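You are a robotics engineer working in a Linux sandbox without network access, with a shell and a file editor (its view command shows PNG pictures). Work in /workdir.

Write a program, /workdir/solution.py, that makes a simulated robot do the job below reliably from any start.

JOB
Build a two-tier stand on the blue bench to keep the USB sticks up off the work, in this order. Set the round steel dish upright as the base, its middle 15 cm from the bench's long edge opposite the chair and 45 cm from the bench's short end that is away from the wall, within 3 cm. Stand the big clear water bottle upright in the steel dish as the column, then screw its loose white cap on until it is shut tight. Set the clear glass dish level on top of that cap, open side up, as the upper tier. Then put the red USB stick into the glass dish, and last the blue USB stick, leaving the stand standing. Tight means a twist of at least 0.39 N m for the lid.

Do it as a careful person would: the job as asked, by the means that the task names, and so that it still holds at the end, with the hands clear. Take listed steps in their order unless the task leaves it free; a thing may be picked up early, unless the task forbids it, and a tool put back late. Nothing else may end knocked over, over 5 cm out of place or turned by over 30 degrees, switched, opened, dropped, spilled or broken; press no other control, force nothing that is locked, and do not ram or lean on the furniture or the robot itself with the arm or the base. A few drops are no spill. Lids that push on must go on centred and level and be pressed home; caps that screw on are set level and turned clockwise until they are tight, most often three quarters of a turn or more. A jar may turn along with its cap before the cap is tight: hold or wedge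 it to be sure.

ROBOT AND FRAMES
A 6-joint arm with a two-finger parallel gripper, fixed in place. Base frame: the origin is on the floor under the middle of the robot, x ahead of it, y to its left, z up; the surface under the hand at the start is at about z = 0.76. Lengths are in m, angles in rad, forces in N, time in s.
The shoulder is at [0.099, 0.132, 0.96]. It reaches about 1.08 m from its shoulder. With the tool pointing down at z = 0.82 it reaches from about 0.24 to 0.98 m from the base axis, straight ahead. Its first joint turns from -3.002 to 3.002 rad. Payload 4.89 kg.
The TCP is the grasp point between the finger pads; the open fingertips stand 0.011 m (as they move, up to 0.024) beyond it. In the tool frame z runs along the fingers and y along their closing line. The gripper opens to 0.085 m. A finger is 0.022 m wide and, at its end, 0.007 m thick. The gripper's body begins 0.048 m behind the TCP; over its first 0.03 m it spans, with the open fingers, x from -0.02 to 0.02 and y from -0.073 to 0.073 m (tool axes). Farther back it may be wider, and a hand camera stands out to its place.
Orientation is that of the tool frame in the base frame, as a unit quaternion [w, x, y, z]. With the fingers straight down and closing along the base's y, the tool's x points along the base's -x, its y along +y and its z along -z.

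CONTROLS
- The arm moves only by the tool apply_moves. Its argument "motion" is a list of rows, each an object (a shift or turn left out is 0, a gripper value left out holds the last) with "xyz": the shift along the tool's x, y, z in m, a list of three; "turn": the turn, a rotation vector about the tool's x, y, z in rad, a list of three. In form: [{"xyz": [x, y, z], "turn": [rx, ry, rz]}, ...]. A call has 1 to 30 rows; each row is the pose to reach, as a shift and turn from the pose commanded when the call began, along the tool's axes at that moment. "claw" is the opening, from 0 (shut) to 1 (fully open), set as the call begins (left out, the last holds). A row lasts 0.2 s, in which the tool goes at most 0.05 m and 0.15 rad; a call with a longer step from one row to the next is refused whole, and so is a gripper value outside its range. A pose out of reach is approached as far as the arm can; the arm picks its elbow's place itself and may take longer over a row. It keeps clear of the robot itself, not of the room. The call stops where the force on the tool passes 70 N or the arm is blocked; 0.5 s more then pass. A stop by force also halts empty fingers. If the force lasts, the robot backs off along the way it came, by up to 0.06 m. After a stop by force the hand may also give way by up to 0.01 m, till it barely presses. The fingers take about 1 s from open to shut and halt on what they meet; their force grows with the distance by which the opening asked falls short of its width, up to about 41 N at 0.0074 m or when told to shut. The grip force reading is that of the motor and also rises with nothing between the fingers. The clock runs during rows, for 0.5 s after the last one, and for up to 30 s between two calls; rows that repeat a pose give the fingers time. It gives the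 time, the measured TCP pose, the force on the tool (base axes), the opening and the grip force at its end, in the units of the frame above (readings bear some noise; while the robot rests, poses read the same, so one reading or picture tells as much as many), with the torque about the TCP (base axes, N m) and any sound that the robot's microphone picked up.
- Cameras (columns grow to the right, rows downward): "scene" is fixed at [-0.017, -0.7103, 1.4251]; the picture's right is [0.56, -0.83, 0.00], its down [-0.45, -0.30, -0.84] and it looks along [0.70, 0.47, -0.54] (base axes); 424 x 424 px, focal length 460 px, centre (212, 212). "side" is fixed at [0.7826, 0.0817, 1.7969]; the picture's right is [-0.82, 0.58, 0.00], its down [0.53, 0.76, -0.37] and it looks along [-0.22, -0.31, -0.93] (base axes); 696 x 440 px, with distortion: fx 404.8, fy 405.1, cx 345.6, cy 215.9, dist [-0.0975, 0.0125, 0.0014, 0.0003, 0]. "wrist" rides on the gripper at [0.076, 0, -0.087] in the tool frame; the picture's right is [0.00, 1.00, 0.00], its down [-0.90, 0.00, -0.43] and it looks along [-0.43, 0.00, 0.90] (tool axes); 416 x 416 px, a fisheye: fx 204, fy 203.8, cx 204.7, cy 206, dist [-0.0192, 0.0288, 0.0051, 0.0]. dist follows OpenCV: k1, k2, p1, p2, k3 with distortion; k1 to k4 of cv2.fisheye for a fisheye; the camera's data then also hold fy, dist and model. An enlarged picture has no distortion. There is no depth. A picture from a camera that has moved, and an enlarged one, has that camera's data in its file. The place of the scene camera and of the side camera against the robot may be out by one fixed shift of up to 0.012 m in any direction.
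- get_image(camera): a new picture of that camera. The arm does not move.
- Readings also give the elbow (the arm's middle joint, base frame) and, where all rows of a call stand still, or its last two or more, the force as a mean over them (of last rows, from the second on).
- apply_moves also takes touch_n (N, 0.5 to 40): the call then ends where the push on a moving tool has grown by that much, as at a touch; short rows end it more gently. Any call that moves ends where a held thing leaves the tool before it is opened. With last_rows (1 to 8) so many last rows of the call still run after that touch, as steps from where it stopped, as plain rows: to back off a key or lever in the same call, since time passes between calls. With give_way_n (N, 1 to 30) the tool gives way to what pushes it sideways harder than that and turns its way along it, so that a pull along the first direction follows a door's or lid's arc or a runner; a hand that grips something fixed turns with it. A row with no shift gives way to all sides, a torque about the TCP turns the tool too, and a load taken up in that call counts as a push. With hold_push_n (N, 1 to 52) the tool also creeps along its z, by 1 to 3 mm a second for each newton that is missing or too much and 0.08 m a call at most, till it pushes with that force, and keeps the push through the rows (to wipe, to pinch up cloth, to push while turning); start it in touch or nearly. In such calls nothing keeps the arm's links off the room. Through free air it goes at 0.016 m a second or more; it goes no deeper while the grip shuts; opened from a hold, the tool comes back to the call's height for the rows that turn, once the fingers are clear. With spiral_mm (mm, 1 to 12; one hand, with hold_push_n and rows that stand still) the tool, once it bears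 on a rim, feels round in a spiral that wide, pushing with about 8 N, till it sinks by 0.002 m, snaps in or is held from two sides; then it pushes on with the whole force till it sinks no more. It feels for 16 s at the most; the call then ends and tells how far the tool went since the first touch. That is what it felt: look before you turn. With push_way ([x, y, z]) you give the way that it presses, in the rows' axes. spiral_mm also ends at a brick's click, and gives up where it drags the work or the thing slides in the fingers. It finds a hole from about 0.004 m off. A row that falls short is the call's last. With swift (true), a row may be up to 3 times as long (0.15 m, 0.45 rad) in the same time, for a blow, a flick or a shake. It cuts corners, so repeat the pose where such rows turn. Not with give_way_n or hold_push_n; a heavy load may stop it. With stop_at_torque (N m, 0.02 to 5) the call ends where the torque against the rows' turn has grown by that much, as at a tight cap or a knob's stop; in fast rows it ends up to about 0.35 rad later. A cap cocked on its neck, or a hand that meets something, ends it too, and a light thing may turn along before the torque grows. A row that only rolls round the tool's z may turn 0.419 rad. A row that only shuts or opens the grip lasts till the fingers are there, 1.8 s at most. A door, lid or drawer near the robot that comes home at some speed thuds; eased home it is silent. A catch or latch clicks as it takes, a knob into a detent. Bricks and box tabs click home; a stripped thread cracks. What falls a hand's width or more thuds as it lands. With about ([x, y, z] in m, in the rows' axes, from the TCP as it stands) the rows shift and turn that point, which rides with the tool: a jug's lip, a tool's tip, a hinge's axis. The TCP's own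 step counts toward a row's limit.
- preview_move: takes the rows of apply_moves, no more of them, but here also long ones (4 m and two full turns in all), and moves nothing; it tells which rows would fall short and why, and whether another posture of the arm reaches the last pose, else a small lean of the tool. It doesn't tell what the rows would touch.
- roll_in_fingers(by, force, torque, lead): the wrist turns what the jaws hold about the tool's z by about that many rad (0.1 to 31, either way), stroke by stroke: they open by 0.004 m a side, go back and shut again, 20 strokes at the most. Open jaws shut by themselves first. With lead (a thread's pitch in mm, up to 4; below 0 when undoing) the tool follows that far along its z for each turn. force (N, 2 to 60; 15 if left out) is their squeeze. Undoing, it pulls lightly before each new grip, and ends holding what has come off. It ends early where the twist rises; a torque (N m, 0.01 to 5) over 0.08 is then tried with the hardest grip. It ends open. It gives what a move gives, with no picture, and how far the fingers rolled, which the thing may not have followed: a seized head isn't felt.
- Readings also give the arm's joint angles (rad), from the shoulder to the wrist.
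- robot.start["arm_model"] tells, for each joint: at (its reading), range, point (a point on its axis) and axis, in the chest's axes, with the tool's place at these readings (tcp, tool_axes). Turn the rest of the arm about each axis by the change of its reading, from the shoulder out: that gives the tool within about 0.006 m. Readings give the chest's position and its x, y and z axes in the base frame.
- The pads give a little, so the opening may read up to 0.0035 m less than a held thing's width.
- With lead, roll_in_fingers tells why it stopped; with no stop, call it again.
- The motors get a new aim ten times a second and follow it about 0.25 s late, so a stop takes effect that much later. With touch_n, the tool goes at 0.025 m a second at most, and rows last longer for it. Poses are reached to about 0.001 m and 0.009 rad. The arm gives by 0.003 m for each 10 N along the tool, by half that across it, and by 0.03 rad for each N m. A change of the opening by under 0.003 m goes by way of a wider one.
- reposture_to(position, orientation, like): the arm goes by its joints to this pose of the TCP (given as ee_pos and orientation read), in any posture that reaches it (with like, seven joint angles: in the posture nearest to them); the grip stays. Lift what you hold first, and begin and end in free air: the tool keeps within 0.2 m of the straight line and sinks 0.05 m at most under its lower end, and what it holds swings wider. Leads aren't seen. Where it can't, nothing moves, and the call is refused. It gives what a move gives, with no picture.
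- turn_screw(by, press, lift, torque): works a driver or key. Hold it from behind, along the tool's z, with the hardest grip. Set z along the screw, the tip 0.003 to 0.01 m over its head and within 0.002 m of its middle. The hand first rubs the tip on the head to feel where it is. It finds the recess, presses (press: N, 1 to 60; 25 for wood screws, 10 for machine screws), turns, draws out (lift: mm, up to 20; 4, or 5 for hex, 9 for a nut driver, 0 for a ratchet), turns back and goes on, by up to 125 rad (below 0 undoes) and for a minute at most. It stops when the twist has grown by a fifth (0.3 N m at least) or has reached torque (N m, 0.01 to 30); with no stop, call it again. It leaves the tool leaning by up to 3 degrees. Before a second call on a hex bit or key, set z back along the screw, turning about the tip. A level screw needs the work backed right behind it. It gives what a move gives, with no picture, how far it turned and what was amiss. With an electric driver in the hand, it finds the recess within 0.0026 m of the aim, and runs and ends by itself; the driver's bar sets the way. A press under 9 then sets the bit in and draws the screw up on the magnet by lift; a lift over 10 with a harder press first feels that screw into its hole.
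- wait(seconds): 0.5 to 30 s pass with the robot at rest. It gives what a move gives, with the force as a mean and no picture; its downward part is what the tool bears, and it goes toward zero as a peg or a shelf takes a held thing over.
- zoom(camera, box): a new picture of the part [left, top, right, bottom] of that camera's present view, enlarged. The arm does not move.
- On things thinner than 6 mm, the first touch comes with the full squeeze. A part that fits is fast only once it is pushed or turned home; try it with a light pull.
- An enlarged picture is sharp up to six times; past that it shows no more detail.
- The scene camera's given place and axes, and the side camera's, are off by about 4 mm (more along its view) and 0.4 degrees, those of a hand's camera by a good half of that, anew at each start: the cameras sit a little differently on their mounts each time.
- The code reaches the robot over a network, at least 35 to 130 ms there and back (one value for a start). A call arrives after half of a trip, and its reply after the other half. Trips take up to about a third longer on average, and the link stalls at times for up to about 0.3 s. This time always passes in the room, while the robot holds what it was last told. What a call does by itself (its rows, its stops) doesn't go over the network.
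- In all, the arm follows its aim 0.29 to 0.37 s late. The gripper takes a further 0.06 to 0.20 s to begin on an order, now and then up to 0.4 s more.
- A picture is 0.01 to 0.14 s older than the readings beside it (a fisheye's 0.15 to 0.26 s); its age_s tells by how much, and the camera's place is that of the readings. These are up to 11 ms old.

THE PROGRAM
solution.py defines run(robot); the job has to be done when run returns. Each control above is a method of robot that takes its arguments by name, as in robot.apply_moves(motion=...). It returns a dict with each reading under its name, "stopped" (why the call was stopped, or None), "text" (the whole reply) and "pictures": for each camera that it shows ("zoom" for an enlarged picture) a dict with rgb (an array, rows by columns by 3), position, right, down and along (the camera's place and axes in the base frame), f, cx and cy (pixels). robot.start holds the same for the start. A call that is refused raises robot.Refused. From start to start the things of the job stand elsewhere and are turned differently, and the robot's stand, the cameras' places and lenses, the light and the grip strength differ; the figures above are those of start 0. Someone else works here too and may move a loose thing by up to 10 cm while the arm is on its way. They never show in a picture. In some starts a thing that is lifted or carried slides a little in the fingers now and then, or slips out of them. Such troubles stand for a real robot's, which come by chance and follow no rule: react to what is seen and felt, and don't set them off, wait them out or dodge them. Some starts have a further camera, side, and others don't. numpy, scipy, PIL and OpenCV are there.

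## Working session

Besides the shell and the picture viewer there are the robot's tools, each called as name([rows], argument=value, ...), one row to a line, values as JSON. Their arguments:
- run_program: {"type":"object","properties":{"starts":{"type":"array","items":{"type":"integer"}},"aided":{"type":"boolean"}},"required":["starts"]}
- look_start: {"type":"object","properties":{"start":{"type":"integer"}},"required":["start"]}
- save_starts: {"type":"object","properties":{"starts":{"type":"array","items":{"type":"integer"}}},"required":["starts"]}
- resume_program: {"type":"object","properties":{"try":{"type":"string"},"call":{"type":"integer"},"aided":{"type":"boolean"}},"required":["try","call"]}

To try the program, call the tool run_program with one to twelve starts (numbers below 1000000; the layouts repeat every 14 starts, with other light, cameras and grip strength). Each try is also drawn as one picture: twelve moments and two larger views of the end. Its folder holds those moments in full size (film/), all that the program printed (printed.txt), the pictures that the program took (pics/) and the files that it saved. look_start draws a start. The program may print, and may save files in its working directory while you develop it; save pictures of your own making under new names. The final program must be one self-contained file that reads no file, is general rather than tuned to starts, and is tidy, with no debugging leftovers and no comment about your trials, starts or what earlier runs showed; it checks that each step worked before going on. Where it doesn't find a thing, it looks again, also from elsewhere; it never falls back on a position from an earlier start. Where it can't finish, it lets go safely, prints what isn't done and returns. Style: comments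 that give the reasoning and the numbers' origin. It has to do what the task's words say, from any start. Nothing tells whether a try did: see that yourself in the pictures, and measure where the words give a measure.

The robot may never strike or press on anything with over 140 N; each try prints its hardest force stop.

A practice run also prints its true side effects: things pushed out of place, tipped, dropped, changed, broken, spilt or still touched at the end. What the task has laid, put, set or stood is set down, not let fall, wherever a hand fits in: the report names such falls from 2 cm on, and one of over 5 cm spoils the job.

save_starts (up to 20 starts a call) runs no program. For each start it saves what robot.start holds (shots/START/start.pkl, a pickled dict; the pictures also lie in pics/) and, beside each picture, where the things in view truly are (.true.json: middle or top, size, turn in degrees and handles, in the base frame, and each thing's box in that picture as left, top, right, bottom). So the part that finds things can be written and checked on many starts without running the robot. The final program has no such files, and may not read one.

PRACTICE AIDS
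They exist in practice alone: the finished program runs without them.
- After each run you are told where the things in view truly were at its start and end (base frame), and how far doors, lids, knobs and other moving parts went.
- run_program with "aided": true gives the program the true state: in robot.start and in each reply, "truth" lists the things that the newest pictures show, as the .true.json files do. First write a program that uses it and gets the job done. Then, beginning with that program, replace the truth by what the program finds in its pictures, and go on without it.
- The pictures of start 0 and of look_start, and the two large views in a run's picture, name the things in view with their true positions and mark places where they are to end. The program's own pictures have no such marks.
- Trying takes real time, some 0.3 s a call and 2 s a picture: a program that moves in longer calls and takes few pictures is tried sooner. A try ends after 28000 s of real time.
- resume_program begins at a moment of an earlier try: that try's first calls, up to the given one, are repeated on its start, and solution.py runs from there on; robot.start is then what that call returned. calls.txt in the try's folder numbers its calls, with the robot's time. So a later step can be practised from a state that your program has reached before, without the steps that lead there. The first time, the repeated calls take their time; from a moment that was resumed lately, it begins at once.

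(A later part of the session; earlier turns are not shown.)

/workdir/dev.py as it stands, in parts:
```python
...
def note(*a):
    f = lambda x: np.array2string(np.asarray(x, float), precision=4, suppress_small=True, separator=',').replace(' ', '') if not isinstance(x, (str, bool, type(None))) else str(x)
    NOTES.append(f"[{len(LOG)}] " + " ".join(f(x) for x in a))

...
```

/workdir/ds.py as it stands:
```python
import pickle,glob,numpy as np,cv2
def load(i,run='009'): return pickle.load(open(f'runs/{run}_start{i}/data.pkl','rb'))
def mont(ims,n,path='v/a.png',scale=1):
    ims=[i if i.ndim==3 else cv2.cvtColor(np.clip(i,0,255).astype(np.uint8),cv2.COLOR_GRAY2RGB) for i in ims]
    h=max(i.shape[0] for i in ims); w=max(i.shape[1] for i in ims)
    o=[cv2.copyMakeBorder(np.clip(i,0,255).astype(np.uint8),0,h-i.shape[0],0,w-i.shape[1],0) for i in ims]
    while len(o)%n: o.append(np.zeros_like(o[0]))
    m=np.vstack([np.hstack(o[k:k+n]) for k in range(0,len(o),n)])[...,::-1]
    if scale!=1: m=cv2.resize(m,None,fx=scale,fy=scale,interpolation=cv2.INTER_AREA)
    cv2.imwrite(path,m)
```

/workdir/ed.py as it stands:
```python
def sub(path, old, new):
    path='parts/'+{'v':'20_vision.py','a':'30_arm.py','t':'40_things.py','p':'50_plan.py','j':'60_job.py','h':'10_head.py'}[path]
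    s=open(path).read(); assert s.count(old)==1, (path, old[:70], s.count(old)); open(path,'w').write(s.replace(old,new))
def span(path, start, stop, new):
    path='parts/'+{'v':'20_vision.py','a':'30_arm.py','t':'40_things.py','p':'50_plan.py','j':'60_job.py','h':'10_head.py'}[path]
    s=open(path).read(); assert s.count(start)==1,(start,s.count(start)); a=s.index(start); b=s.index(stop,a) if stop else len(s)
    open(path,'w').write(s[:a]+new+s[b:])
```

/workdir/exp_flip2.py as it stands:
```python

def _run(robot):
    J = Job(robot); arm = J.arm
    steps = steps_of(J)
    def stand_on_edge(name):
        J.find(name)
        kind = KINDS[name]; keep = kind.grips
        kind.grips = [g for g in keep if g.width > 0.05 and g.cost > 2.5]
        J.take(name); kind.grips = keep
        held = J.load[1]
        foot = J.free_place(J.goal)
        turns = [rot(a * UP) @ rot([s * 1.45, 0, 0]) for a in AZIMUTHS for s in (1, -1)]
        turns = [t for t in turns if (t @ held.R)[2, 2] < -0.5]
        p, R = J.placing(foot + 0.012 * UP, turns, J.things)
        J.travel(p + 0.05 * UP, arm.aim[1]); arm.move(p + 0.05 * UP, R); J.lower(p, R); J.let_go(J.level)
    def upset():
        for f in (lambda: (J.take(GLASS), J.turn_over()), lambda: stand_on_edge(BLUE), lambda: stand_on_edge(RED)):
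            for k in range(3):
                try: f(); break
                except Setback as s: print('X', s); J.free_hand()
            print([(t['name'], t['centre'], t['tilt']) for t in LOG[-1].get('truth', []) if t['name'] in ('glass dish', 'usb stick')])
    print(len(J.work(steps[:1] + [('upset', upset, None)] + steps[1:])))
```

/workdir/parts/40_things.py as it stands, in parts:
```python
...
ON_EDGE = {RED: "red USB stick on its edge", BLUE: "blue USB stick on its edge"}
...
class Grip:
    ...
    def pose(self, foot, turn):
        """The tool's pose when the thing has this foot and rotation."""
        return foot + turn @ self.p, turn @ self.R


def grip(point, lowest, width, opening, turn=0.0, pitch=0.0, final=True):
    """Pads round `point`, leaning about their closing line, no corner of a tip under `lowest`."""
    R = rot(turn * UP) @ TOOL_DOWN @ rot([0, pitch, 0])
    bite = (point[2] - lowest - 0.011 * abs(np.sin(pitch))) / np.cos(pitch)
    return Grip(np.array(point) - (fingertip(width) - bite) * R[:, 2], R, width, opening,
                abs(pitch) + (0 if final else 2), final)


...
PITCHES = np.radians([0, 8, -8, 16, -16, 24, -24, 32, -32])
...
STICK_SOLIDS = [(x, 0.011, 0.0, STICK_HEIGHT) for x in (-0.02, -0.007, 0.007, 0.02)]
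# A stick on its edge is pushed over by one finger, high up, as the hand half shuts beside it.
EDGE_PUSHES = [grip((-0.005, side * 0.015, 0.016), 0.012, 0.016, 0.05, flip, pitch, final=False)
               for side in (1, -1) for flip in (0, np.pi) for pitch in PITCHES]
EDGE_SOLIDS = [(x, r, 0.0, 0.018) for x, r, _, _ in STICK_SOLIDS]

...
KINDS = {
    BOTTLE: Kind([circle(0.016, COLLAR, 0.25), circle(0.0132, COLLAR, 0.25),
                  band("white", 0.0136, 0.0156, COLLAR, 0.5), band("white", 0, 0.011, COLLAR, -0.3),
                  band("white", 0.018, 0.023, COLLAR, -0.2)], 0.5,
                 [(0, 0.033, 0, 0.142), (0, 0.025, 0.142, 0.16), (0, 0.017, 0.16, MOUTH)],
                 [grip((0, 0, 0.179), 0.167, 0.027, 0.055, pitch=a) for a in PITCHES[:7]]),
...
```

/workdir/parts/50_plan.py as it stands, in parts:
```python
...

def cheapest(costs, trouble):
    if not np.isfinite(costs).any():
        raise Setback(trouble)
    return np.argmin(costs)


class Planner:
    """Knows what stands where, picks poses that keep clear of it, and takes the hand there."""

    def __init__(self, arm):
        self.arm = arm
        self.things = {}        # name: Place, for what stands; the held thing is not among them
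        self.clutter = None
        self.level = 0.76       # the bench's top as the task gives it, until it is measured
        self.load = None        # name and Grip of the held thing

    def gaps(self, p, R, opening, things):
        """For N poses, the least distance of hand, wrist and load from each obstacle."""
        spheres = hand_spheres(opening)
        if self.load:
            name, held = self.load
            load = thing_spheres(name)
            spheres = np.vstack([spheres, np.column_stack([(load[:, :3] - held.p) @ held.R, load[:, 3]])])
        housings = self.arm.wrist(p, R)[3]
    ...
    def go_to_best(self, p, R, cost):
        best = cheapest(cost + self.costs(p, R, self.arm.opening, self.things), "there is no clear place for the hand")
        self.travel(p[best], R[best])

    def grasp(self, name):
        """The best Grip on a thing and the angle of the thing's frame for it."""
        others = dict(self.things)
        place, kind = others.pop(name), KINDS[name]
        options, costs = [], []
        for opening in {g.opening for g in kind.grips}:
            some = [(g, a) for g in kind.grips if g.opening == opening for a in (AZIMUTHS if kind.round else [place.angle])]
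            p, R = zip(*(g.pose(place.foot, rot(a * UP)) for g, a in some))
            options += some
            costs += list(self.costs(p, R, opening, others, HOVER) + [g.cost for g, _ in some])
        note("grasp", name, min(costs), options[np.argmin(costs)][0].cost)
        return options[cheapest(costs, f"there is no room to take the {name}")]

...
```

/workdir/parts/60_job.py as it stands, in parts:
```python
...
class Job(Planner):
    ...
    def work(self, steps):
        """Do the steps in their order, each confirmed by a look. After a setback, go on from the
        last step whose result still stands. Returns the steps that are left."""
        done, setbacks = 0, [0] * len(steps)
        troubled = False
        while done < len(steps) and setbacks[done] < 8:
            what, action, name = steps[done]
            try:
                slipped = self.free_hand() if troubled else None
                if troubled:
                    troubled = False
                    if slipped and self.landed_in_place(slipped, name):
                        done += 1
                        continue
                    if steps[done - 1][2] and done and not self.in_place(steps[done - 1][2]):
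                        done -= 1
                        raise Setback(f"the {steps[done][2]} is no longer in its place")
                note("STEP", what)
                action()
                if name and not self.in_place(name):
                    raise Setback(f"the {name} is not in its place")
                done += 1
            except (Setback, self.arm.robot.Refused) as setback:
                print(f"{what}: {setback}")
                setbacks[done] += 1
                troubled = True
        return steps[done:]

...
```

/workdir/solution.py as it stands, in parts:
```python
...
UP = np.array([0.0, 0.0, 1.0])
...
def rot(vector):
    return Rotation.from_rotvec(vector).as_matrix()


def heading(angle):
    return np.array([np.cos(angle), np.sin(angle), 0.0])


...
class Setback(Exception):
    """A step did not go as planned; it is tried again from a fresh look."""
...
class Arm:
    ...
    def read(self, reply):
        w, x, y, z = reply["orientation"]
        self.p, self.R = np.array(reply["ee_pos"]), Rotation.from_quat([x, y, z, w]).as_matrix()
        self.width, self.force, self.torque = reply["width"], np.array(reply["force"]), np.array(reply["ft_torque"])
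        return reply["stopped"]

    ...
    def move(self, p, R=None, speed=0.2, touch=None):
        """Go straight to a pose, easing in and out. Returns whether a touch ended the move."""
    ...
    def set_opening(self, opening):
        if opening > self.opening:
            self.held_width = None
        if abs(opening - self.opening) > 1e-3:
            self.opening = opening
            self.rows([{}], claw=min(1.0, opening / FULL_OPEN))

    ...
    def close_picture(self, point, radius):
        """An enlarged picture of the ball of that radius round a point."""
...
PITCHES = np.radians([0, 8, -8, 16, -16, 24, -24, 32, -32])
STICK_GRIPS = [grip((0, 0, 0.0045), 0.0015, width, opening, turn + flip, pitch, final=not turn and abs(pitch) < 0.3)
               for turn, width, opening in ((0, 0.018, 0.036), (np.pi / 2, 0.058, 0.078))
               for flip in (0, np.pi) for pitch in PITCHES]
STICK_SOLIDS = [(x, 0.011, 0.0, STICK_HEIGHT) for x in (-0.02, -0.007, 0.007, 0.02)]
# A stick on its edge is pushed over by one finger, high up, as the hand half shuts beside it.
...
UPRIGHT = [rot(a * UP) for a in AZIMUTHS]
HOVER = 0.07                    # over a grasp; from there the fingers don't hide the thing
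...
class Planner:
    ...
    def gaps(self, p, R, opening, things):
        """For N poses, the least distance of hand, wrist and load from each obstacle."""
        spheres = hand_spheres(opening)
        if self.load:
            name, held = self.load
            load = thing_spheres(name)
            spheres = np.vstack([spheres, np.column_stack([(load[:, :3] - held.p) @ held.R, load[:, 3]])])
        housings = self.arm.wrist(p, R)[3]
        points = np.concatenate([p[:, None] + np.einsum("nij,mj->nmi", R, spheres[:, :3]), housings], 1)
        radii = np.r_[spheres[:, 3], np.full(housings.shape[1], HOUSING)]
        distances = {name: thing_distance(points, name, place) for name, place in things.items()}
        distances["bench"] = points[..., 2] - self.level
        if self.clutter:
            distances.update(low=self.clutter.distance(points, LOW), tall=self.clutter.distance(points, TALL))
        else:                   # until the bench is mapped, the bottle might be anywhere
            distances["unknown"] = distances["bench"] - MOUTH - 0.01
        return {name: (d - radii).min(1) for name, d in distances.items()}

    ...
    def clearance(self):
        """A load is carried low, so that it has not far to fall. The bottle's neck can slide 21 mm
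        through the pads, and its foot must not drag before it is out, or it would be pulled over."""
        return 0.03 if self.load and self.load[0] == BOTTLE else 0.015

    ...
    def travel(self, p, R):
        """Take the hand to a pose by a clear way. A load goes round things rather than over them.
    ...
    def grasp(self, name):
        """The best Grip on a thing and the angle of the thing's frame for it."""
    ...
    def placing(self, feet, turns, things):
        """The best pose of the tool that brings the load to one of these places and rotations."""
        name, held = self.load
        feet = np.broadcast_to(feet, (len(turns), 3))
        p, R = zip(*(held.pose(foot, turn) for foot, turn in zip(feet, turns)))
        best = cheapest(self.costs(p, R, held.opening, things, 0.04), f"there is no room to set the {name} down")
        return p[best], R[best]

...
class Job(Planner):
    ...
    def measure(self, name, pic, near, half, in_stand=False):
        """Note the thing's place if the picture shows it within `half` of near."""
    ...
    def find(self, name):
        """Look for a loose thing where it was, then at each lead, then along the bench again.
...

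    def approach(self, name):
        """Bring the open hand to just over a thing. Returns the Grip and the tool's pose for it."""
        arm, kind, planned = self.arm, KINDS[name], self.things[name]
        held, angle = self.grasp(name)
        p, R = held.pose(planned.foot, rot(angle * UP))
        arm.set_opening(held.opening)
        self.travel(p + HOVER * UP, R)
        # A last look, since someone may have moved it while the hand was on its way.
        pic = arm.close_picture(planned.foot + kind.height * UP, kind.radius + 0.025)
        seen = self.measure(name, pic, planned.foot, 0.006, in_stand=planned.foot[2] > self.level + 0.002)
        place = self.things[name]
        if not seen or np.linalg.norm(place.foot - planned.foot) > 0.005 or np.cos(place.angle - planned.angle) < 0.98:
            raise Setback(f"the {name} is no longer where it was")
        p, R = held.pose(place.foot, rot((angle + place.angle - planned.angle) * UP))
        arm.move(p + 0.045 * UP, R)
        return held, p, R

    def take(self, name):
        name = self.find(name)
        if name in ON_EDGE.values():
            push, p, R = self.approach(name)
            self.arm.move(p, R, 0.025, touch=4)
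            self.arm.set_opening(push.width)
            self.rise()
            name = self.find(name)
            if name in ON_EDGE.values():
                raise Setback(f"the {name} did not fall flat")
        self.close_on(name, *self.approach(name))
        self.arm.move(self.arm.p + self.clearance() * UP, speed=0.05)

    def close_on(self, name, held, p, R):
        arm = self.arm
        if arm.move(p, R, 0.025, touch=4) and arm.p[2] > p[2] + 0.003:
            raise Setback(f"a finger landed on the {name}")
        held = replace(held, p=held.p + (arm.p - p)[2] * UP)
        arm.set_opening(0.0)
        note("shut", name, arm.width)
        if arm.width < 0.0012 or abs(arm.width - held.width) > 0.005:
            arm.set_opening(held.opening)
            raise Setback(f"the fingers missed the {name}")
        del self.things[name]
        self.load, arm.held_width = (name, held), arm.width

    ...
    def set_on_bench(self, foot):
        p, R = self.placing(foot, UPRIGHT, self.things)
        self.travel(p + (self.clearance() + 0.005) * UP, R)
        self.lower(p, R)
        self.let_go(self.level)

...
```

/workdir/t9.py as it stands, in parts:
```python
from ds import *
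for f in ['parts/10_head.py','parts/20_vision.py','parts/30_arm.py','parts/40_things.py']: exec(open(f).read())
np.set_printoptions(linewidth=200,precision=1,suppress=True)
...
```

run_program(starts=[0,2], aided=true)

```text
start 0: the program ran to its end; ended at 936 s after 474 calls; force stops 0; side effects: none; picture: runs/025_start0/film.png
truly, at the start (base frame, m): steel parts dish middle [0.713, -0.139, 0.768], turned -83.0 degrees; bare bench strip top [0.69, -0.6, 0.76], turned 90.0 degrees; distilled water bottle middle [0.764, 0.024, 0.854], turned -66.0 degrees; glass dish middle [0.616, -0.594, 0.775], turned -82.0 degrees; lid middle [0.67, 0.17, 0.768], turned 90.0 degrees; usb stick middle [0.682, 0.089, 0.764], turned -91.0 degrees; usb stick middle [0.79, -0.262, 0.764], turned 78.0 degrees
truly, at the end (base frame, m): steel parts dish middle [0.708, -0.096, 0.768], turned -84.0 degrees; bare bench strip top [0.69, -0.6, 0.76], turned 90.0 degrees; distilled water bottle middle [0.708, -0.098, 0.858], turned -48.0 degrees; glass dish middle [0.708, -0.099, 0.97], turned -29.0 degrees; lid middle [0.708, -0.098, 0.947], turned -135.0 degrees; usb stick middle [0.694, 0.342, 0.769], turned 12.0 degrees; usb stick middle [0.773, -0.257, 0.769], turned -60.0 degrees; charging pad plug middle [0.875, 0.25, 0.794], turned 90.0 degrees; charging pad cord middle [0.984, 0.252, 0.774]; soldering station plug middle [0.875, 0.11, 0.794], turned 90.0 degrees; soldering station cord middle [0.958, 0.109, 0.781]; soldering station dial middle [1.103, 0.125, 0.841], turned to 0.0 degrees (shut 0.0, open 240.0); soldering station middle [1.075, 0.105, 0.795], turned 90.0 degrees
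truly, parts that move: soldering station dial turns from 0 (shut) to 240 (open) degrees: 0 at the start, 0 to 0 on the way, 0 at the end; battery test button slides from 0 (shut) to 2 (open) mm: -0 at the start, -0 to -0 on the way, -0 at the end; straight tweezers leg turns from 0 (shut) to 2 (open) degrees: -0 at the start, -0 to -0 on the way, -0 at the end
[86] X the glass dish is no longer where it was
[121] [('glass dish', [0.669, -0.374, 0.775], 180), ('usb stick', [0.682, 0.089, 0.764], 0), ('usb stick', [0.79, -0.262, 0.764], 0)]
[141] [('glass dish', [0.669, -0.374, 0.775], 180), ('usb stick', [0.682, 0.089, 0.764], 0), ('usb stick', [0.773, -0.257, 0.769], 90)]
[161] [('glass dish', [0.669, -0.374, 0.775], 180), ('usb stick', [0.715, 0.252, 0.769], 90), ('usb stick', [0.773, -0.257, 0.769], 90)]
[303] set the glass dish on the cap: the glass dish lay upside down
[347] put the red stick in: the red USB stick on its edge did not fall flat
[365] put the red stick in: the red USB stick on its edge did not fall flat
[383] put the red stick in: the red USB stick on its edge did not fall flat
[401] put the red stick in: the red USB stick on its edge did not fall flat
[419] put the red stick in: the red USB stick on its edge did not fall flat
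[437] put the red stick in: the red USB stick on its edge did not fall flat
[455] put the red stick in: the red USB stick on its edge did not fall flat
[474] put the red stick in: the red USB stick on its edge did not fall flat
[474] 2

start 2: the program ran to its end; ended at 892 s after 482 calls; force stops 0; side effects: none; picture: runs/025_start2/film.png
truly, at the start (base frame, m): steel parts dish middle [0.754, -0.15, 0.768], turned -166.0 degrees; bare bench strip top [0.74, -0.55, 0.76], turned 90.0 degrees; distilled water bottle middle [0.732, 0.083, 0.854], turned 102.0 degrees; glass dish middle [0.753, -0.595, 0.775], turned -179.0 degrees; lid middle [0.72, 0.22, 0.768], turned 90.0 degrees; usb stick middle [0.631, -0.007, 0.764], turned -42.0 degrees; usb stick middle [0.801, -0.281, 0.764], turned 57.0 degrees
truly, at the end (base frame, m): steel parts dish middle [0.76, -0.044, 0.768], turned -33.0 degrees; bare bench strip top [0.74, -0.55, 0.76], turned 90.0 degrees; distilled water bottle middle [0.76, -0.044, 0.858], turned 102.0 degrees; glass dish middle [0.76, -0.044, 0.97], turned 88.0 degrees; lid middle [0.76, -0.044, 0.947], turned -94.0 degrees; usb stick middle [0.679, -0.218, 0.769], turned 150.0 degrees; usb stick middle [0.787, -0.28, 0.769], turned -30.0 degrees; lid middle [0.92, -0.285, 0.878], turned 100.0 degrees; alcohol bottle middle [0.92, -0.285, 0.821], turned 100.0 degrees; lid middle [0.92, -0.47, 0.856], turned 90.0 degrees; flux tin lid middle [0.965, -0.37, 0.776], turned 90.0 degrees; frame glue bottle middle [0.92, -0.47, 0.811], turned 90.0 degrees; battery tester middle [0.975, -0.1, 0.767], turned 90.0 degrees; battery test button middle [1.009, -0.069, 0.775], slid to -0.0 (shut 0.0, open 0.002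); nylon spudger middle [1.027, -0.43, 0.762], turned 92.0 degrees; speaker module middle [1.072, -0.335, 0.765], turned 80.0 degrees
truly, parts that move: soldering station dial turns from 0 (shut) to 240 (open) degrees: 0 at the start, 0 to 0 on the way, 0 at the end; battery test button slides from 0 (shut) to 2 (open) mm: -0 at the start, -0 to -0 on the way, -0 at the end; soldering station power switch turns from -12 (shut) to 12 (open) degrees: -12 at the start, -12 to -12 on the way, -12 at the end; straight tweezers leg turns from 0 (shut) to 2 (open) degrees: -0 at the start, -0 to -0 on the way, -0 at the end
[114] [('glass dish', [0.719, -0.536, 0.775], 180), ('usb stick', [0.631, -0.007, 0.764], 0), ('usb stick', [0.801, -0.281, 0.764], 0)]
[134] [('glass dish', [0.719, -0.536, 0.775], 180), ('usb stick', [0.631, -0.007, 0.764], 0), ('usb stick', [0.787, -0.28, 0.769], 90)]
[155] [('glass dish', [0.719, -0.536, 0.775], 180), ('usb stick', [0.666, -0.24, 0.769], 90), ('usb stick', [0.787, -0.28, 0.769], 90)]
[309] set the glass dish on the cap: the glass dish lay upside down
[356] put the red stick in: the red USB stick on its edge did not fall flat
[374] put the red stick in: the red USB stick on its edge did not fall flat
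[392] put the red stick in: the red USB stick on its edge did not fall flat
[410] put the red stick in: the red USB stick on its edge did not fall flat
[428] put the red stick in: the red USB stick on its edge did not fall flat
[446] put the red stick in: the red USB stick on its edge did not fall flat
[464] put the red stick in: the red USB stick on its edge did not fall flat
[482] put the red stick in: the red USB stick on its edge did not fall flat
[482] 2
```

```bash
cd /workdir && python lg.py 025_start2 346 356 U | grep -v zoom | cut -c1-230; grep "search\|measure" runs/025_start2/notes.txt | grep stick | cut -c1-150 | sed -n '7,12p'; grep "route\|touch\|flip" runs/025_start2/notes.txt | cut -c1-200 | tail -22
```

```text
346 apply 1 {'claw': 0.5882352941176471} t638.6 p[0.7463,-0.234,1.0029] F[-0.3,-0.4,0.1] M[0.0,-0.02,0.03] w0.05  |usb [0.666,-0.24,0.769] 150.0 90 |usb [0.787,-0.28,0.769] -30.0 90
347 apply 9 {} t641.1 p[0.6788,-0.2294,0.8657] F[0.0,-0.1,0.3] M[-0.02,-0.01,0.0] w0.05  |usb [0.666,-0.24,0.769] 150.0 90 |usb [0.787,-0.28,0.769] -30.0 90
348 apply 1 {} t641.9 p[0.6789,-0.2294,0.8658] F[-0.2,0.7,-0.6] M[-0.01,0.01,0.03] w0.05  |usb [0.666,-0.24,0.769] 150.0 90 |usb [0.787,-0.28,0.769] -30.0 90
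350 apply 1 {} t643.8 p[0.6797,-0.2306,0.8416] F[0.3,-0.1,-0.4] M[-0.02,-0.03,-0.01] w0.05  |usb [0.666,-0.24,0.769] 150.0 90 |usb [0.787,-0.28,0.769] -30.0 90
351 apply 10 {'touch_n': 4} t646.4 p[0.6795,-0.2301,0.7966] F[-0.4,0.8,0.1] M[-0.01,0.0,-0.01] w0.05  |usb [0.666,-0.24,0.769] 150.0 90 |usb [0.787,-0.28,0.769] -30.0 90
352 apply 1 {'claw': 0.18823529411764706} t647.7 p[0.6794,-0.2301,0.7966] F[-0.3,0.4,0.3] M[-0.02,-0.05,-0.03] w0.0161  |usb [0.672,-0.23,0.769] 150.0 90 |usb [0.787,-0.28,0.769] -30.0 90
353 apply 9 {} t650.1 p[0.6791,-0.2296,0.846] F[0.3,-0.2,0.2] M[0.02,-0.01,-0.01] w0.0161  |usb [0.672,-0.23,0.769] 150.0 90 |usb [0.787,-0.28,0.769] -30.0 90
354 apply 8 {} t652.5 p[0.7331,-0.2779,1.0026] F[1.1,0.9,0.4] M[0.01,0.04,0.01] w0.0161  |usb [0.672,-0.23,0.769] 150.0 90 |usb [0.787,-0.28,0.769] -30.0 90
355 apply 1 {} t653.4 p[0.733,-0.278,1.0028] F[-0.1,1.0,-0.2] M[0.03,0.04,0.0] w0.0161  |usb [0.672,-0.23,0.769] 150.0 90 |usb [0.787,-0.28,0.769] -30.0 90
[141] search red USB stick 0.881 [0.6324,-0.0076,0.76] 5.5681 tick0.88 tick0.33 tick0.29 edge0.42 edge0.33 edge0.32
[144] measure red USB stick 0.8618 [0.6313,-0.0065,0.76] 5.5418
[345] search red USB stick on its edge 0.9162 [0.6673,-0.2395,0.76] 2.6137 tick0.49 tick0.24 tick0.23 edge0.92 edge0.42 edge0.42
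[349] measure red USB stick on its edge 0.8915 [0.6677,-0.2403,0.76] 2.6172
[356] search red USB stick on its edge 0.9119 [0.6728,-0.2294,0.76] 2.6118 tick0.48 tick0.23 tick0.23 edge0.91 edge0.41 edge0.44
[363] search red USB stick on its edge 0.9077 [0.6729,-0.2303,0.76] 2.6174 tick0.48 tick0.24 tick0.22 edge0.91 edge0.41 edge0.42
[153] touch [0.2441,-0.059,-2.6367] [-0.1,0.3,0.7] [-0.01,-0.03,0.]
[166] route [0.7864,-0.1172,0.0465] [0.7864,-0.1172,0.0665] [0.7133,-0.0445,0.0665] [0.7133,-0.0445,0.0505] 44.
[171] touch [0.7489,-0.1497,0.7] [0.2,0.3,0.3] [-0.01,-0.03,-0.03]
[187] route [0.7326,0.0831,0.22] [0.7326,0.0831,0.22] [0.7489,0.0581,0.22] [0.7831,0.0436,0.237] [0.7831,0.0436,0.237] 0.
[193] route [0.7832,0.044,0.237] [0.7832,0.044,0.237] [0.7592,-0.043,0.237] [0.7592,-0.043,0.237] 4.
[196] touch [-0.4973,-0.0072,-0.1] [-0.4,-0.1,-2.7] [-0.03,-0.01,-0.02]
[212] route [0.7194,0.2195,0.0411] [0.7194,0.2195,0.0411] [0.7836,0.1006,0.0658] [0.7129,0.0028,0.2378] [0.7129,0.0028,0.2378] 15.
[222] touch [-0.4609,-0.3616,9.5] [-0.2,-0.2,0.8] [0.02,-0.03,0.]
[225] touch [1.0391,0.2384,9.6] [1.2,0.2,0.9] [-0.02,-0.04,0.]
[228] touch [-0.2163,-0.0061,0.1] [0.1,-1.1,0.5] [0.,0.01,0.]
[239] touch [-0.0287,0.1764,-0.2539] [0.,-0.6,1.] [-0.03,0.02,0.]
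[266] route [0.7163,-0.5341,0.0362] [0.7163,-0.5341,0.0462] [0.8191,-0.1559,0.0462] [0.8191,-0.1559,0.2514] [0.8239,-0.0609,0.2514] [0.8239,-0.0609,0.2414] 215.
[275] route [0.8236,-0.0607,0.2407] [0.8236,-0.0607,0.2507] [0.7603,-0.0439,0.2507] [0.7603,-0.0439,0.2414] 1.
[281] touch [-0.1901,-0.4184,0.6] [0.3,-1.,0.9] [-0.02,0.02,0.01]
[282] flip glass dish [0.7183,0.2355,0.76] [0.,1.] 0.7854
[282] route [0.7601,-0.0443,0.2406] [0.7601,-0.0443,0.2506] [0.784,0.1004,0.2506] [0.784,0.1004,0.0559] [0.7183,0.2359,0.0559] [0.7183,0.2359,0.0459] 187.
[289] touch [-0.1525,-0.2905,0.4] [0.4,-0.7,-0.3] [-0.04,0.,-0.01]
[298] touch [0.2475,0.2012,-2.6837] [0.2,-0.2,-0.6] [0.06,0.,-0.02]
[307] touch [0.3475,0.2012,2.4163] [0.7,-0.2,-0.5] [-0.03,0.01,-0.01]
[323] route [0.7178,0.2348,0.0381] [0.7178,0.2348,0.0481] [0.8186,0.0657,0.0481] [0.8186,0.0657,0.2531] [0.8259,-0.0436,0.2531] [0.8259,-0.0436,0.2431] 182.
[332] route [0.8262,-0.0437,0.2431] [0.8262,-0.0437,0.2531] [0.76,-0.0439,0.2531] [0.76,-0.0439,0.2431] 1.
[337] touch [-0.4877,-0.1348,26.9] [0.7,0.3,0.2] [-0.04,0.,-0.02]
```

```bash
cd /workdir && cat > /tmp/e5.py <<'E'
import sys; sys.path.insert(0,'/workdir')
from ed import *
span('t', "# A stick on its edge is pushed", "EDGE_SOLIDS =", '''# A stick on its edge is best taken end to end with a leaning hand, which can then roll it flat.
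EDGE_GRIPS = [replace(grip((0, 0, 0.009), 0.002, 0.058, 0.078, turn, pitch, final=False), cost=0)
              for turn in (np.pi / 2, -np.pi / 2) for pitch in PITCHES[-2:]]
EDGE_GRIPS += [grip((0, 0, 0.009), 0.003, 0.009, 0.03, turn, pitch, final=False) for turn in (0, np.pi) for pitch in PITCHES]
''')
s=open('parts/40_things.py').read().replace('EDGE_PUSHES','EDGE_GRIPS'); open('parts/40_things.py','w').write(s)
span('j', "    def approach(self, name):", "    def close_on(", '''    def take(self, name):
        name = self.find(name)
        arm, kind, planned = self.arm, KINDS[name], self.things[name]
        held, angle = self.grasp(name)
        p, R = held.pose(planned.foot, rot(angle * UP))
        arm.set_opening(held.opening)
        self.travel(p + HOVER * UP, R)
        # A last look, since someone may have moved it while the hand was on its way.
        pic = arm.close_picture(planned.foot + kind.height * UP, kind.radius + 0.025)
        seen = self.measure(name, pic, planned.foot, 0.006, in_stand=planned.foot[2] > self.level + 0.002)
        place = self.things[name]
        if not seen or np.linalg.norm(place.foot - planned.foot) > 0.005 or np.cos(place.angle - planned.angle) < 0.98:
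            raise Setback(f"the {name} is no longer where it was")
        p, R = held.pose(place.foot, rot((angle + place.angle - planned.angle) * UP))
        arm.move(p + 0.045 * UP, R)
        self.close_on(name, held, p, R)
        arm.move(arm.p + self.clearance() * UP, R, 0.05)

''')
sub('j', '''        p, R = self.placing(foot, UPRIGHT, self.things)
        self.travel(p + (self.clearance() + 0.005) * UP, R)
''', '''        name, held = self.load
        # Mirroring the hand's lean rolls a stick by 64 degrees, well past the 27 at which it topples.
        roll = -2 * np.arcsin(held.R[1, 2]) if name in ON_EDGE.values() else 0.0
        p, R = self.placing(foot, [turn @ rot([roll, 0, 0]) for turn in UPRIGHT], self.things)
        self.travel(p + (self.clearance() + 0.005) * UP, R)
''')
E
python /tmp/e5.py; sed -i 's/for f in (lambda: (J.take(GLASS), J.turn_over()), lambda/for f in (lambda/' exp_flip2.py; cat parts/*.py dev.py exp_lib.py exp_flip2.py > solution.py
```

```text
(no output)
```

run_program(starts=[0,2,4], aided=true)

```text
start 0: the program ran to its end; ended at 696 s after 363 calls; force stops 0; side effects: none; picture: runs/026_start0/film.png
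truly, at the start (base frame, m): steel parts dish middle [0.713, -0.139, 0.768], turned -83.0 degrees; bare bench strip top [0.69, -0.6, 0.76], turned 90.0 degrees; distilled water bottle middle [0.764, 0.024, 0.854], turned -66.0 degrees; glass dish middle [0.616, -0.594, 0.775], turned -82.0 degrees; lid middle [0.67, 0.17, 0.768], turned 90.0 degrees; usb stick middle [0.682, 0.089, 0.764], turned -91.0 degrees; usb stick middle [0.79, -0.262, 0.764], turned 78.0 degrees
truly, at the end (base frame, m): steel parts dish middle [0.709, -0.093, 0.768], turned -85.0 degrees; bare bench strip top [0.69, -0.6, 0.76], turned 90.0 degrees; distilled water bottle middle [0.709, -0.093, 0.858], turned -84.0 degrees; glass dish middle [0.709, -0.094, 0.97], turned -98.0 degrees; lid middle [0.709, -0.093, 0.947], turned -126.0 degrees; usb stick middle [0.71, -0.095, 0.964], turned -15.0 degrees; usb stick middle [0.71, -0.093, 0.973], turned 90.0 degrees; lid middle [0.87, -0.335, 0.878], turned 100.0 degrees; alcohol bottle middle [0.87, -0.335, 0.821], turned 100.0 degrees; battery tester middle [0.925, -0.15, 0.767], turned 90.0 degrees; solder reel middle [0.88, -0.02, 0.772], turned 90.0 degrees; battery test button middle [0.959, -0.119, 0.775], slid to -0.0 (shut 0.0, open 0.002); soldering station plug middle [0.875, 0.11, 0.794], turned 90.0 degrees; flux tin lid middle [0.915, -0.42, 0.776], turned 90.0 degrees; soldering station cord middle [0.958, 0.109, 0.781]; flux tin middle [0.915, -0.42, 0.768], turned 90.0 degrees
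truly, parts that move: soldering station dial turns from 0 (shut) to 240 (open) degrees: 0 at the start, 0 to 0 on the way, 0 at the end; battery test button slides from 0 (shut) to 2 (open) mm: -0 at the start, -0 to -0 on the way, -0 at the end; straight tweezers leg turns from 0 (shut) to 2 (open) degrees: -0 at the start, -0 to -0 on the way, -0 at the end
[100] [('glass dish', [0.616, -0.594, 0.775], 0), ('usb stick', [0.682, 0.089, 0.764], 0), ('usb stick', [0.774, -0.257, 0.769], 90)]
[121] [('glass dish', [0.616, -0.594, 0.775], 0), ('usb stick', [0.724, 0.243, 0.769], 90), ('usb stick', [0.774, -0.257, 0.769], 90)]
[247] put the red stick in: the red USB stick on its edge is no longer where it was
[258] put the red stick in: the red USB stick on its edge is no longer where it was
[269] put the red stick in: the red USB stick on its edge is no longer where it was
[363] 0

start 2: the program ran to its end; ended at 610 s after 334 calls; force stops 0; side effects: none; picture: runs/026_start2/film.png
truly, at the start (base frame, m): steel parts dish middle [0.754, -0.15, 0.768], turned -166.0 degrees; bare bench strip top [0.74, -0.55, 0.76], turned 90.0 degrees; distilled water bottle middle [0.732, 0.083, 0.854], turned 102.0 degrees; glass dish middle [0.753, -0.595, 0.775], turned -179.0 degrees; lid middle [0.72, 0.22, 0.768], turned 90.0 degrees; usb stick middle [0.631, -0.007, 0.764], turned -42.0 degrees; usb stick middle [0.801, -0.281, 0.764], turned 57.0 degrees
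truly, at the end (base frame, m): steel parts dish middle [0.758, -0.044, 0.768], turned -109.0 degrees; bare bench strip top [0.74, -0.55, 0.76], turned 90.0 degrees; distilled water bottle middle [0.76, -0.044, 0.858], turned 99.0 degrees; glass dish middle [0.761, -0.044, 0.97], turned -149.0 degrees; lid middle [0.76, -0.044, 0.947], turned -97.0 degrees; usb stick middle [0.762, -0.045, 0.964], turned -61.0 degrees; usb stick middle [0.76, -0.044, 0.973], turned -161.0 degrees; lid middle [0.92, -0.285, 0.878], turned 100.0 degrees; solder reel middle [0.93, 0.03, 0.772], turned 90.0 degrees; battery tester middle [0.975, -0.1, 0.767], turned 90.0 degrees; battery test button middle [1.009, -0.069, 0.775], slid to -0.0 (shut 0.0, open 0.002); alcohol bottle middle [0.92, -0.285, 0.821], turned 100.0 degrees; soldering station plug middle [0.925, 0.16, 0.794], turned 90.0 degrees; soldering station cord middle [1.009, 0.159, 0.781]; soldering iron rest middle [1.105, 0.015, 0.784], turned 90.0 degrees; soldering iron middle [1.105, 0.015, 0.796], turned 90.0 degrees
truly, parts that move: soldering station dial turns from 0 (shut) to 240 (open) degrees: 0 at the start, 0 to 0 on the way, 0 at the end; soldering station power switch turns from -12 (shut) to 12 (open) degrees: -12 at the start, -12 to -12 on the way, -12 at the end; battery test button slides from 0 (shut) to 2 (open) mm: -0 at the start, -0 to -0 on the way, -0 at the end; straight tweezers leg turns from 0 (shut) to 2 (open) degrees: -0 at the start, -0 to -0 on the way, -0 at the end
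[100] [('glass dish', [0.753, -0.595, 0.775], 0), ('usb stick', [0.631, -0.007, 0.764], 0), ('usb stick', [0.785, -0.28, 0.769], 90)]
[120] [('glass dish', [0.753, -0.595, 0.775], 0), ('usb stick', [0.665, -0.23, 0.769], 90), ('usb stick', [0.785, -0.28, 0.769], 90)]
[334] 0

start 4: the program ran to its end; ended at 914 s after 505 calls; force stops 0; side effects: none; picture: runs/026_start4/film.png
truly, at the start (base frame, m): steel parts dish middle [0.742, -0.086, 0.768], turned 48.0 degrees; bare bench strip top [0.79, -0.6, 0.76], turned 90.0 degrees; distilled water bottle middle [0.693, 0.098, 0.854], turned -71.0 degrees; glass dish middle [0.823, -0.626, 0.775], turned -104.0 degrees; lid middle [0.77, 0.17, 0.768], turned 90.0 degrees; usb stick middle [0.691, 0.246, 0.764], turned 82.0 degrees; usb stick middle [0.829, -0.342, 0.764], turned -8.0 degrees
truly, at the end (base frame, m): steel parts dish middle [0.805, -0.094, 0.768], turned 48.0 degrees; bare bench strip top [0.79, -0.6, 0.76], turned 90.0 degrees; distilled water bottle middle [0.805, -0.096, 0.858], turned -88.0 degrees; glass dish middle [0.806, -0.097, 0.97], turned -89.0 degrees; lid middle [0.805, -0.096, 0.947], turned -70.0 degrees; usb stick middle [0.738, 0.302, 0.764], turned 80.0 degrees; usb stick middle [0.857, -0.376, 0.764], turned -41.0 degrees; charging pad plug middle [0.975, 0.25, 0.794], turned 90.0 degrees; soldering station plug middle [0.975, 0.11, 0.794], turned 90.0 degrees; charging pad cord middle [1.084, 0.252, 0.774]; soldering station cord middle [1.058, 0.109, 0.781]; solder reel middle [0.98, -0.02, 0.772], turned 90.0 degrees
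truly, parts that move: battery test button slides from 0 (shut) to 2 (open) mm: -0 at the start, -0 to -0 on the way, -0 at the end; soldering station dial turns from 0 (shut) to 240 (open) degrees: 0 at the start, 0 to 0 on the way, 0 at the end; soldering station power switch turns from -12 (shut) to 12 (open) degrees: -12 at the start, -12 to -12 on the way, -12 at the end; straight tweezers leg turns from 0 (shut) to 2 (open) degrees: -0 at the start, -0 to -0 on the way, -0 at the end
[129] X the fingers missed the blue USB stick
[143] X the fingers missed the blue USB stick
[157] X the fingers missed the blue USB stick
[158] [('glass dish', [0.823, -0.626, 0.775], 0), ('usb stick', [0.691, 0.246, 0.764], 0), ('usb stick', [0.857, -0.376, 0.764], 0)]
[171] X the fingers missed the red USB stick
[185] X the fingers missed the red USB stick
[199] X the fingers missed the red USB stick
[200] [('glass dish', [0.823, -0.626, 0.775], 0), ('usb stick', [0.71, 0.262, 0.764], 0), ('usb stick', [0.857, -0.376, 0.764], 0)]
[238] stand the bottle in it: the water bottle has slid in the fingers
[355] put the red stick in: the fingers missed the red USB stick
[370] put the red stick in: the fingers missed the red USB stick
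[400] put the red stick in: the fingers missed the red USB stick
[415] put the red stick in: the fingers missed the red USB stick
[445] put the red stick in: the fingers missed the red USB stick
[460] put the red stick in: the fingers missed the red USB stick
[475] put the red stick in: the fingers missed the red USB stick
[505] put the red stick in: the fingers missed the red USB stick
[505] 2
```

```bash
cd /workdir && grep -v twist runs/026_start4/notes.txt | cut -c1-150 | awk -F'[][]' '($2>=60 && $2<=131 && !/search/) || ($2>=340 && $2<=372)'; python lg.py 026_start4 123 130 U | cut -c1-230;  python lg.py 026_start4 350 356 U | cut -c1-230; grep "on its edge" runs/026_start0/notes.txt | cut -c1-130 | head -12
```

```text
[60] calibration [2.7126,0.6861,0.9828] [0.693,0.0982,0.9332] 0.1503 [0.9315,0.9054,0.8706,0.867,0.9267,0.8931,0.9126]
[114] STEP upset
[121] grasp blue USB stick 2.6912 2.5585
[125] measure blue USB stick 0.534 [0.829,-0.341,0.761] 6.1134
[128] shut blue USB stick 0.0454
[129] PRINT X the fingers missed the blue USB stick
[344] measure glass dish 0.8907 [0.8063,-0.0964,0.9565] 0.
[344] STEP put the red stick in
[347] search red USB stick 0.6798 [0.7097,0.2619,0.761] 1.1854 tick0.68 tick0.35 tick0.31 edge0.40 edge0.34 edge0.31
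[347] grasp red USB stick 2.6073 2.5585
[351] measure red USB stick 0.8492 [0.7104,0.2619,0.761] 1.201
[354] shut red USB stick 0.0457
[355] PRINT put the red stick in: the fingers missed the red USB stick
[360] measure glass dish 0.8883 [0.8064,-0.0963,0.9565] 0.
[360] STEP put the red stick in
[363] search red USB stick 0.716 [0.7178,0.2652,0.761] 1.0763 tick0.72 tick0.33 tick0.27 edge0.41 edge0.25 edge0.25
[363] grasp red USB stick 2.6134 2.5585
[366] measure red USB stick 0.8517 [0.7186,0.2653,0.761] 1.0832
[369] shut red USB stick 0.0456
[370] PRINT put the red stick in: the fingers missed the red USB stick
123 apply 10 {} t198.1 p[0.8278,-0.3547,0.8552] F[0.4,1.4,-0.1] M[0.01,-0.04,0.04] w0.0785  |usb [0.691,0.246,0.764] 82.0 0 |usb [0.829,-0.342,0.764] -8.0 0
124 apply 1 {} t199.0 p[0.8279,-0.3546,0.8553] F[0.2,0.0,0.4] M[0.02,-0.04,-0.01] w0.0785  |usb [0.691,0.246,0.764] 82.0 0 |usb [0.829,-0.342,0.764] -8.0 0
125 zoom 0 {'camera': 'wrist','box': [137,97,267,227]} tNone pNone FNone MNone wNone  |usb [0.691,0.246,0.764] 82.0 0 |usb [0.829,-0.342,0.764] -8.0 0
126 apply 1 {} t200.7 p[0.8275,-0.3526,0.8301] F[0.4,0.1,0.0] M[-0.03,0.02,0.01] w0.0785  |usb [0.691,0.246,0.764] 82.0 0 |usb [0.829,-0.342,0.764] -8.0 0
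127 apply 10 {'touch_n': 4} t203.3 p[0.8278,-0.3531,0.7843] F[0.5,-0.6,-0.6] M[0.01,0.0,-0.01] w0.0785  |usb [0.691,0.246,0.764] 82.0 0 |usb [0.829,-0.342,0.764] -8.0 0
128 apply 1 {'claw': 0.0} t205.4 p[0.8275,-0.3531,0.7848] F[0.1,-0.2,0.5] M[0.01,0.04,0.06] w0.0454  |usb [0.691,0.246,0.764] 82.0 0 |usb [0.836,-0.338,0.765] -4.0 0
129 apply 1 {'claw': 0.9176470588235294} t206.8 p[0.8275,-0.3531,0.7848] F[0.6,1.1,-0.4] M[-0.02,0.0,0.06] w0.0782  |usb [0.691,0.246,0.764] 82.0 0 |usb [0.836,-0.338,0.764] -4.0 0
130 apply 9 {} t209.3 p[0.8276,-0.353,0.8342] F[-0.5,-0.1,-0.5] M[-0.01,-0.04,-0.02] w0.0782  |usb [0.691,0.246,0.764] 82.0 0 |usb [0.836,-0.338,0.764] -4.0 0
350 apply 1 {} t612.3 p[0.6981,0.2657,0.8554] F[0.0,-0.7,1.0] M[0.02,-0.01,0.01] w0.0782  |usb [0.71,0.262,0.764] 69.0 0 |usb [0.857,-0.376,0.764] -41.0 0
351 zoom 0 {'camera': 'wrist','box': [139,99,267,227]} tNone pNone FNone MNone wNone  |usb [0.71,0.262,0.764] 69.0 0 |usb [0.857,-0.376,0.764] -41.0 0
352 apply 1 {} t614.6 p[0.6991,0.2667,0.8305] F[0.2,0.7,0.4] M[0.02,0.02,0.03] w0.0782  |usb [0.71,0.262,0.764] 69.0 0 |usb [0.857,-0.376,0.764] -41.0 0
353 apply 10 {'touch_n': 4} t617.2 p[0.6989,0.2669,0.7848] F[0.8,-0.3,-0.6] M[-0.01,0.01,0.03] w0.0782  |usb [0.71,0.262,0.764] 69.0 0 |usb [0.857,-0.376,0.764] -41.0 0
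354 apply 1 {'claw': 0.0} t619.5 p[0.6992,0.2668,0.7851] F[1.0,-0.3,3.0] M[0.09,-0.06,-0.03] w0.0457  |usb [0.718,0.266,0.768] 61.0 11 |usb [0.857,-0.376,0.764] -41.0 0
355 apply 1 {'claw': 0.9176470588235294} t620.9 p[0.699,0.2668,0.7846] F[0.0,-0.6,0.5] M[0.0,-0.01,0.0] w0.0791  |usb [0.718,0.266,0.764] 62.0 0 |usb [0.857,-0.376,0.764] -41.0 0
356 apply 9 {} t623.4 p[0.6985,0.2669,0.8348] F[0.0,0.2,0.1] M[0.0,0.0,0.02] w0.0791  |usb [0.718,0.266,0.764] 62.0 0 |usb [0.857,-0.376,0.764] -41.0 0
[243] search red USB stick on its edge 0.9352 [0.7249,0.2444,0.7592] 0.5215 tick0.49 tick0.44 tick0.35 edge0.94 edge0.42 edge0.38
[243] grasp red USB stick on its edge 0.2052 0.
[247] measure red USB stick on its edge 0.7072 [0.7262,0.2389,0.7592] 0.538
[247] PRINT put the red stick in: the red USB stick on its edge is no longer where it was
[255] search red USB stick on its edge 0.9383 [0.7251,0.2439,0.7592] 0.5225 tick0.49 tick0.37 tick0.42 edge0.94 edge0.42 edge0.38
[255] grasp red USB stick on its edge 0.2072 0.
[258] measure red USB stick on its edge 0.709 [0.7254,0.2388,0.7592] 0.5432
[258] PRINT put the red stick in: the red USB stick on its edge is no longer where it was
[266] search red USB stick on its edge 0.9376 [0.7245,0.2438,0.7592] 0.5191 tick0.49 tick0.36 tick0.33 edge0.94 edge0.43 edge0.37
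[266] grasp red USB stick on its edge 0.2035 0.
[269] measure red USB stick on its edge 0.7259 [0.7256,0.2387,0.7592] 0.5406
[269] PRINT put the red stick in: the red USB stick on its edge is no longer where it was
```

```bash
cd /workdir && cat > /tmp/e6.py <<'E'
import sys; sys.path.insert(0,'/workdir')
from ed import *
span('t', "STICK_GRIPS = [", "STICK_SOLIDS", '''# A leaning pad reaches a flat stick with its low corner only, so that corner is brought to the middle.
STICK_GRIPS = [grip(0.0045 * UP - 0.015 * np.sin(pitch) * heading(turn + flip), 0.0015, width, opening, turn + flip,
                    pitch, final=not turn and abs(pitch) < 0.3)
               for turn, width, opening in ((0, 0.018, 0.036), (np.pi / 2, 0.058, 0.078))
               for flip in (0, np.pi) for pitch in PITCHES]
''')
sub('t', '''EDGE_GRIPS = [replace(grip((0, 0, 0.009), 0.002, 0.058, 0.078, turn, pitch, final=False), cost=0)
              for turn in (np.pi / 2, -np.pi / 2) for pitch in PITCHES[-2:]]
''', '''EDGE_GRIPS = [replace(grip((0, 0, 0.009), 0.002, 0.058, 0.078, turn, 0.56, final=False), cost=0)
              for turn in (np.pi / 2, -np.pi / 2)]
''')
span('p', "def cheapest(costs, trouble):", "class Planner", "")
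sub('p', '''        self.load = None        # name and Grip of the held thing
''', '''        self.load = None        # name and Grip of the held thing
        self.variety = 0.0      # grows with repeated setbacks, so that other poses get their turn
        self.random = np.random.default_rng(0)

    def cheapest(self, costs, trouble):
        if not np.isfinite(costs).any():
            raise Setback(trouble)
        return np.argmin(costs + self.variety * self.random.random(len(costs)))
''')
for f in ('parts/50_plan.py','parts/60_job.py'):
    s=open(f).read().replace('[cheapest(','[self.cheapest(').replace('= cheapest(','= self.cheapest('); open(f,'w').write(s)
sub('j', '''                note("STEP", what)
''', '''                note("STEP", what)
                self.variety = 0.2 * max(setbacks[done] - 1, 0)
''')
E
python /tmp/e6.py; grep -n "cheapest" parts/*.py | cut -c1-150
python - <<'E'
s=open('/workdir/exp_flip2.py').read()
s=s.replace("J.take(name); kind.grips = keep","try: J.take(name)\n        finally: kind.grips = keep")
open('/workdir/exp_flip2.py','w').write(s)
E
cat parts/*.py dev.py exp_lib.py exp_flip2.py > solution.py
```

```text
parts/50_plan.py:26:    def cheapest(self, costs, trouble):
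parts/50_plan.py:152:        best = self.cheapest(cost + self.costs(p, R, self.arm.opening, self.things), "there is no clear place for the hand")
parts/50_plan.py:166:        return options[self.cheapest(costs, f"there is no room to take the {name}")]
parts/50_plan.py:173:        best = self.cheapest(self.costs(p, R, held.opening, things, 0.04), f"there is no room to set the {name} down")
parts/60_job.py:254:        foot, turn = options[self.cheapest(costs, f"there is no room to turn the {name} over")]
```

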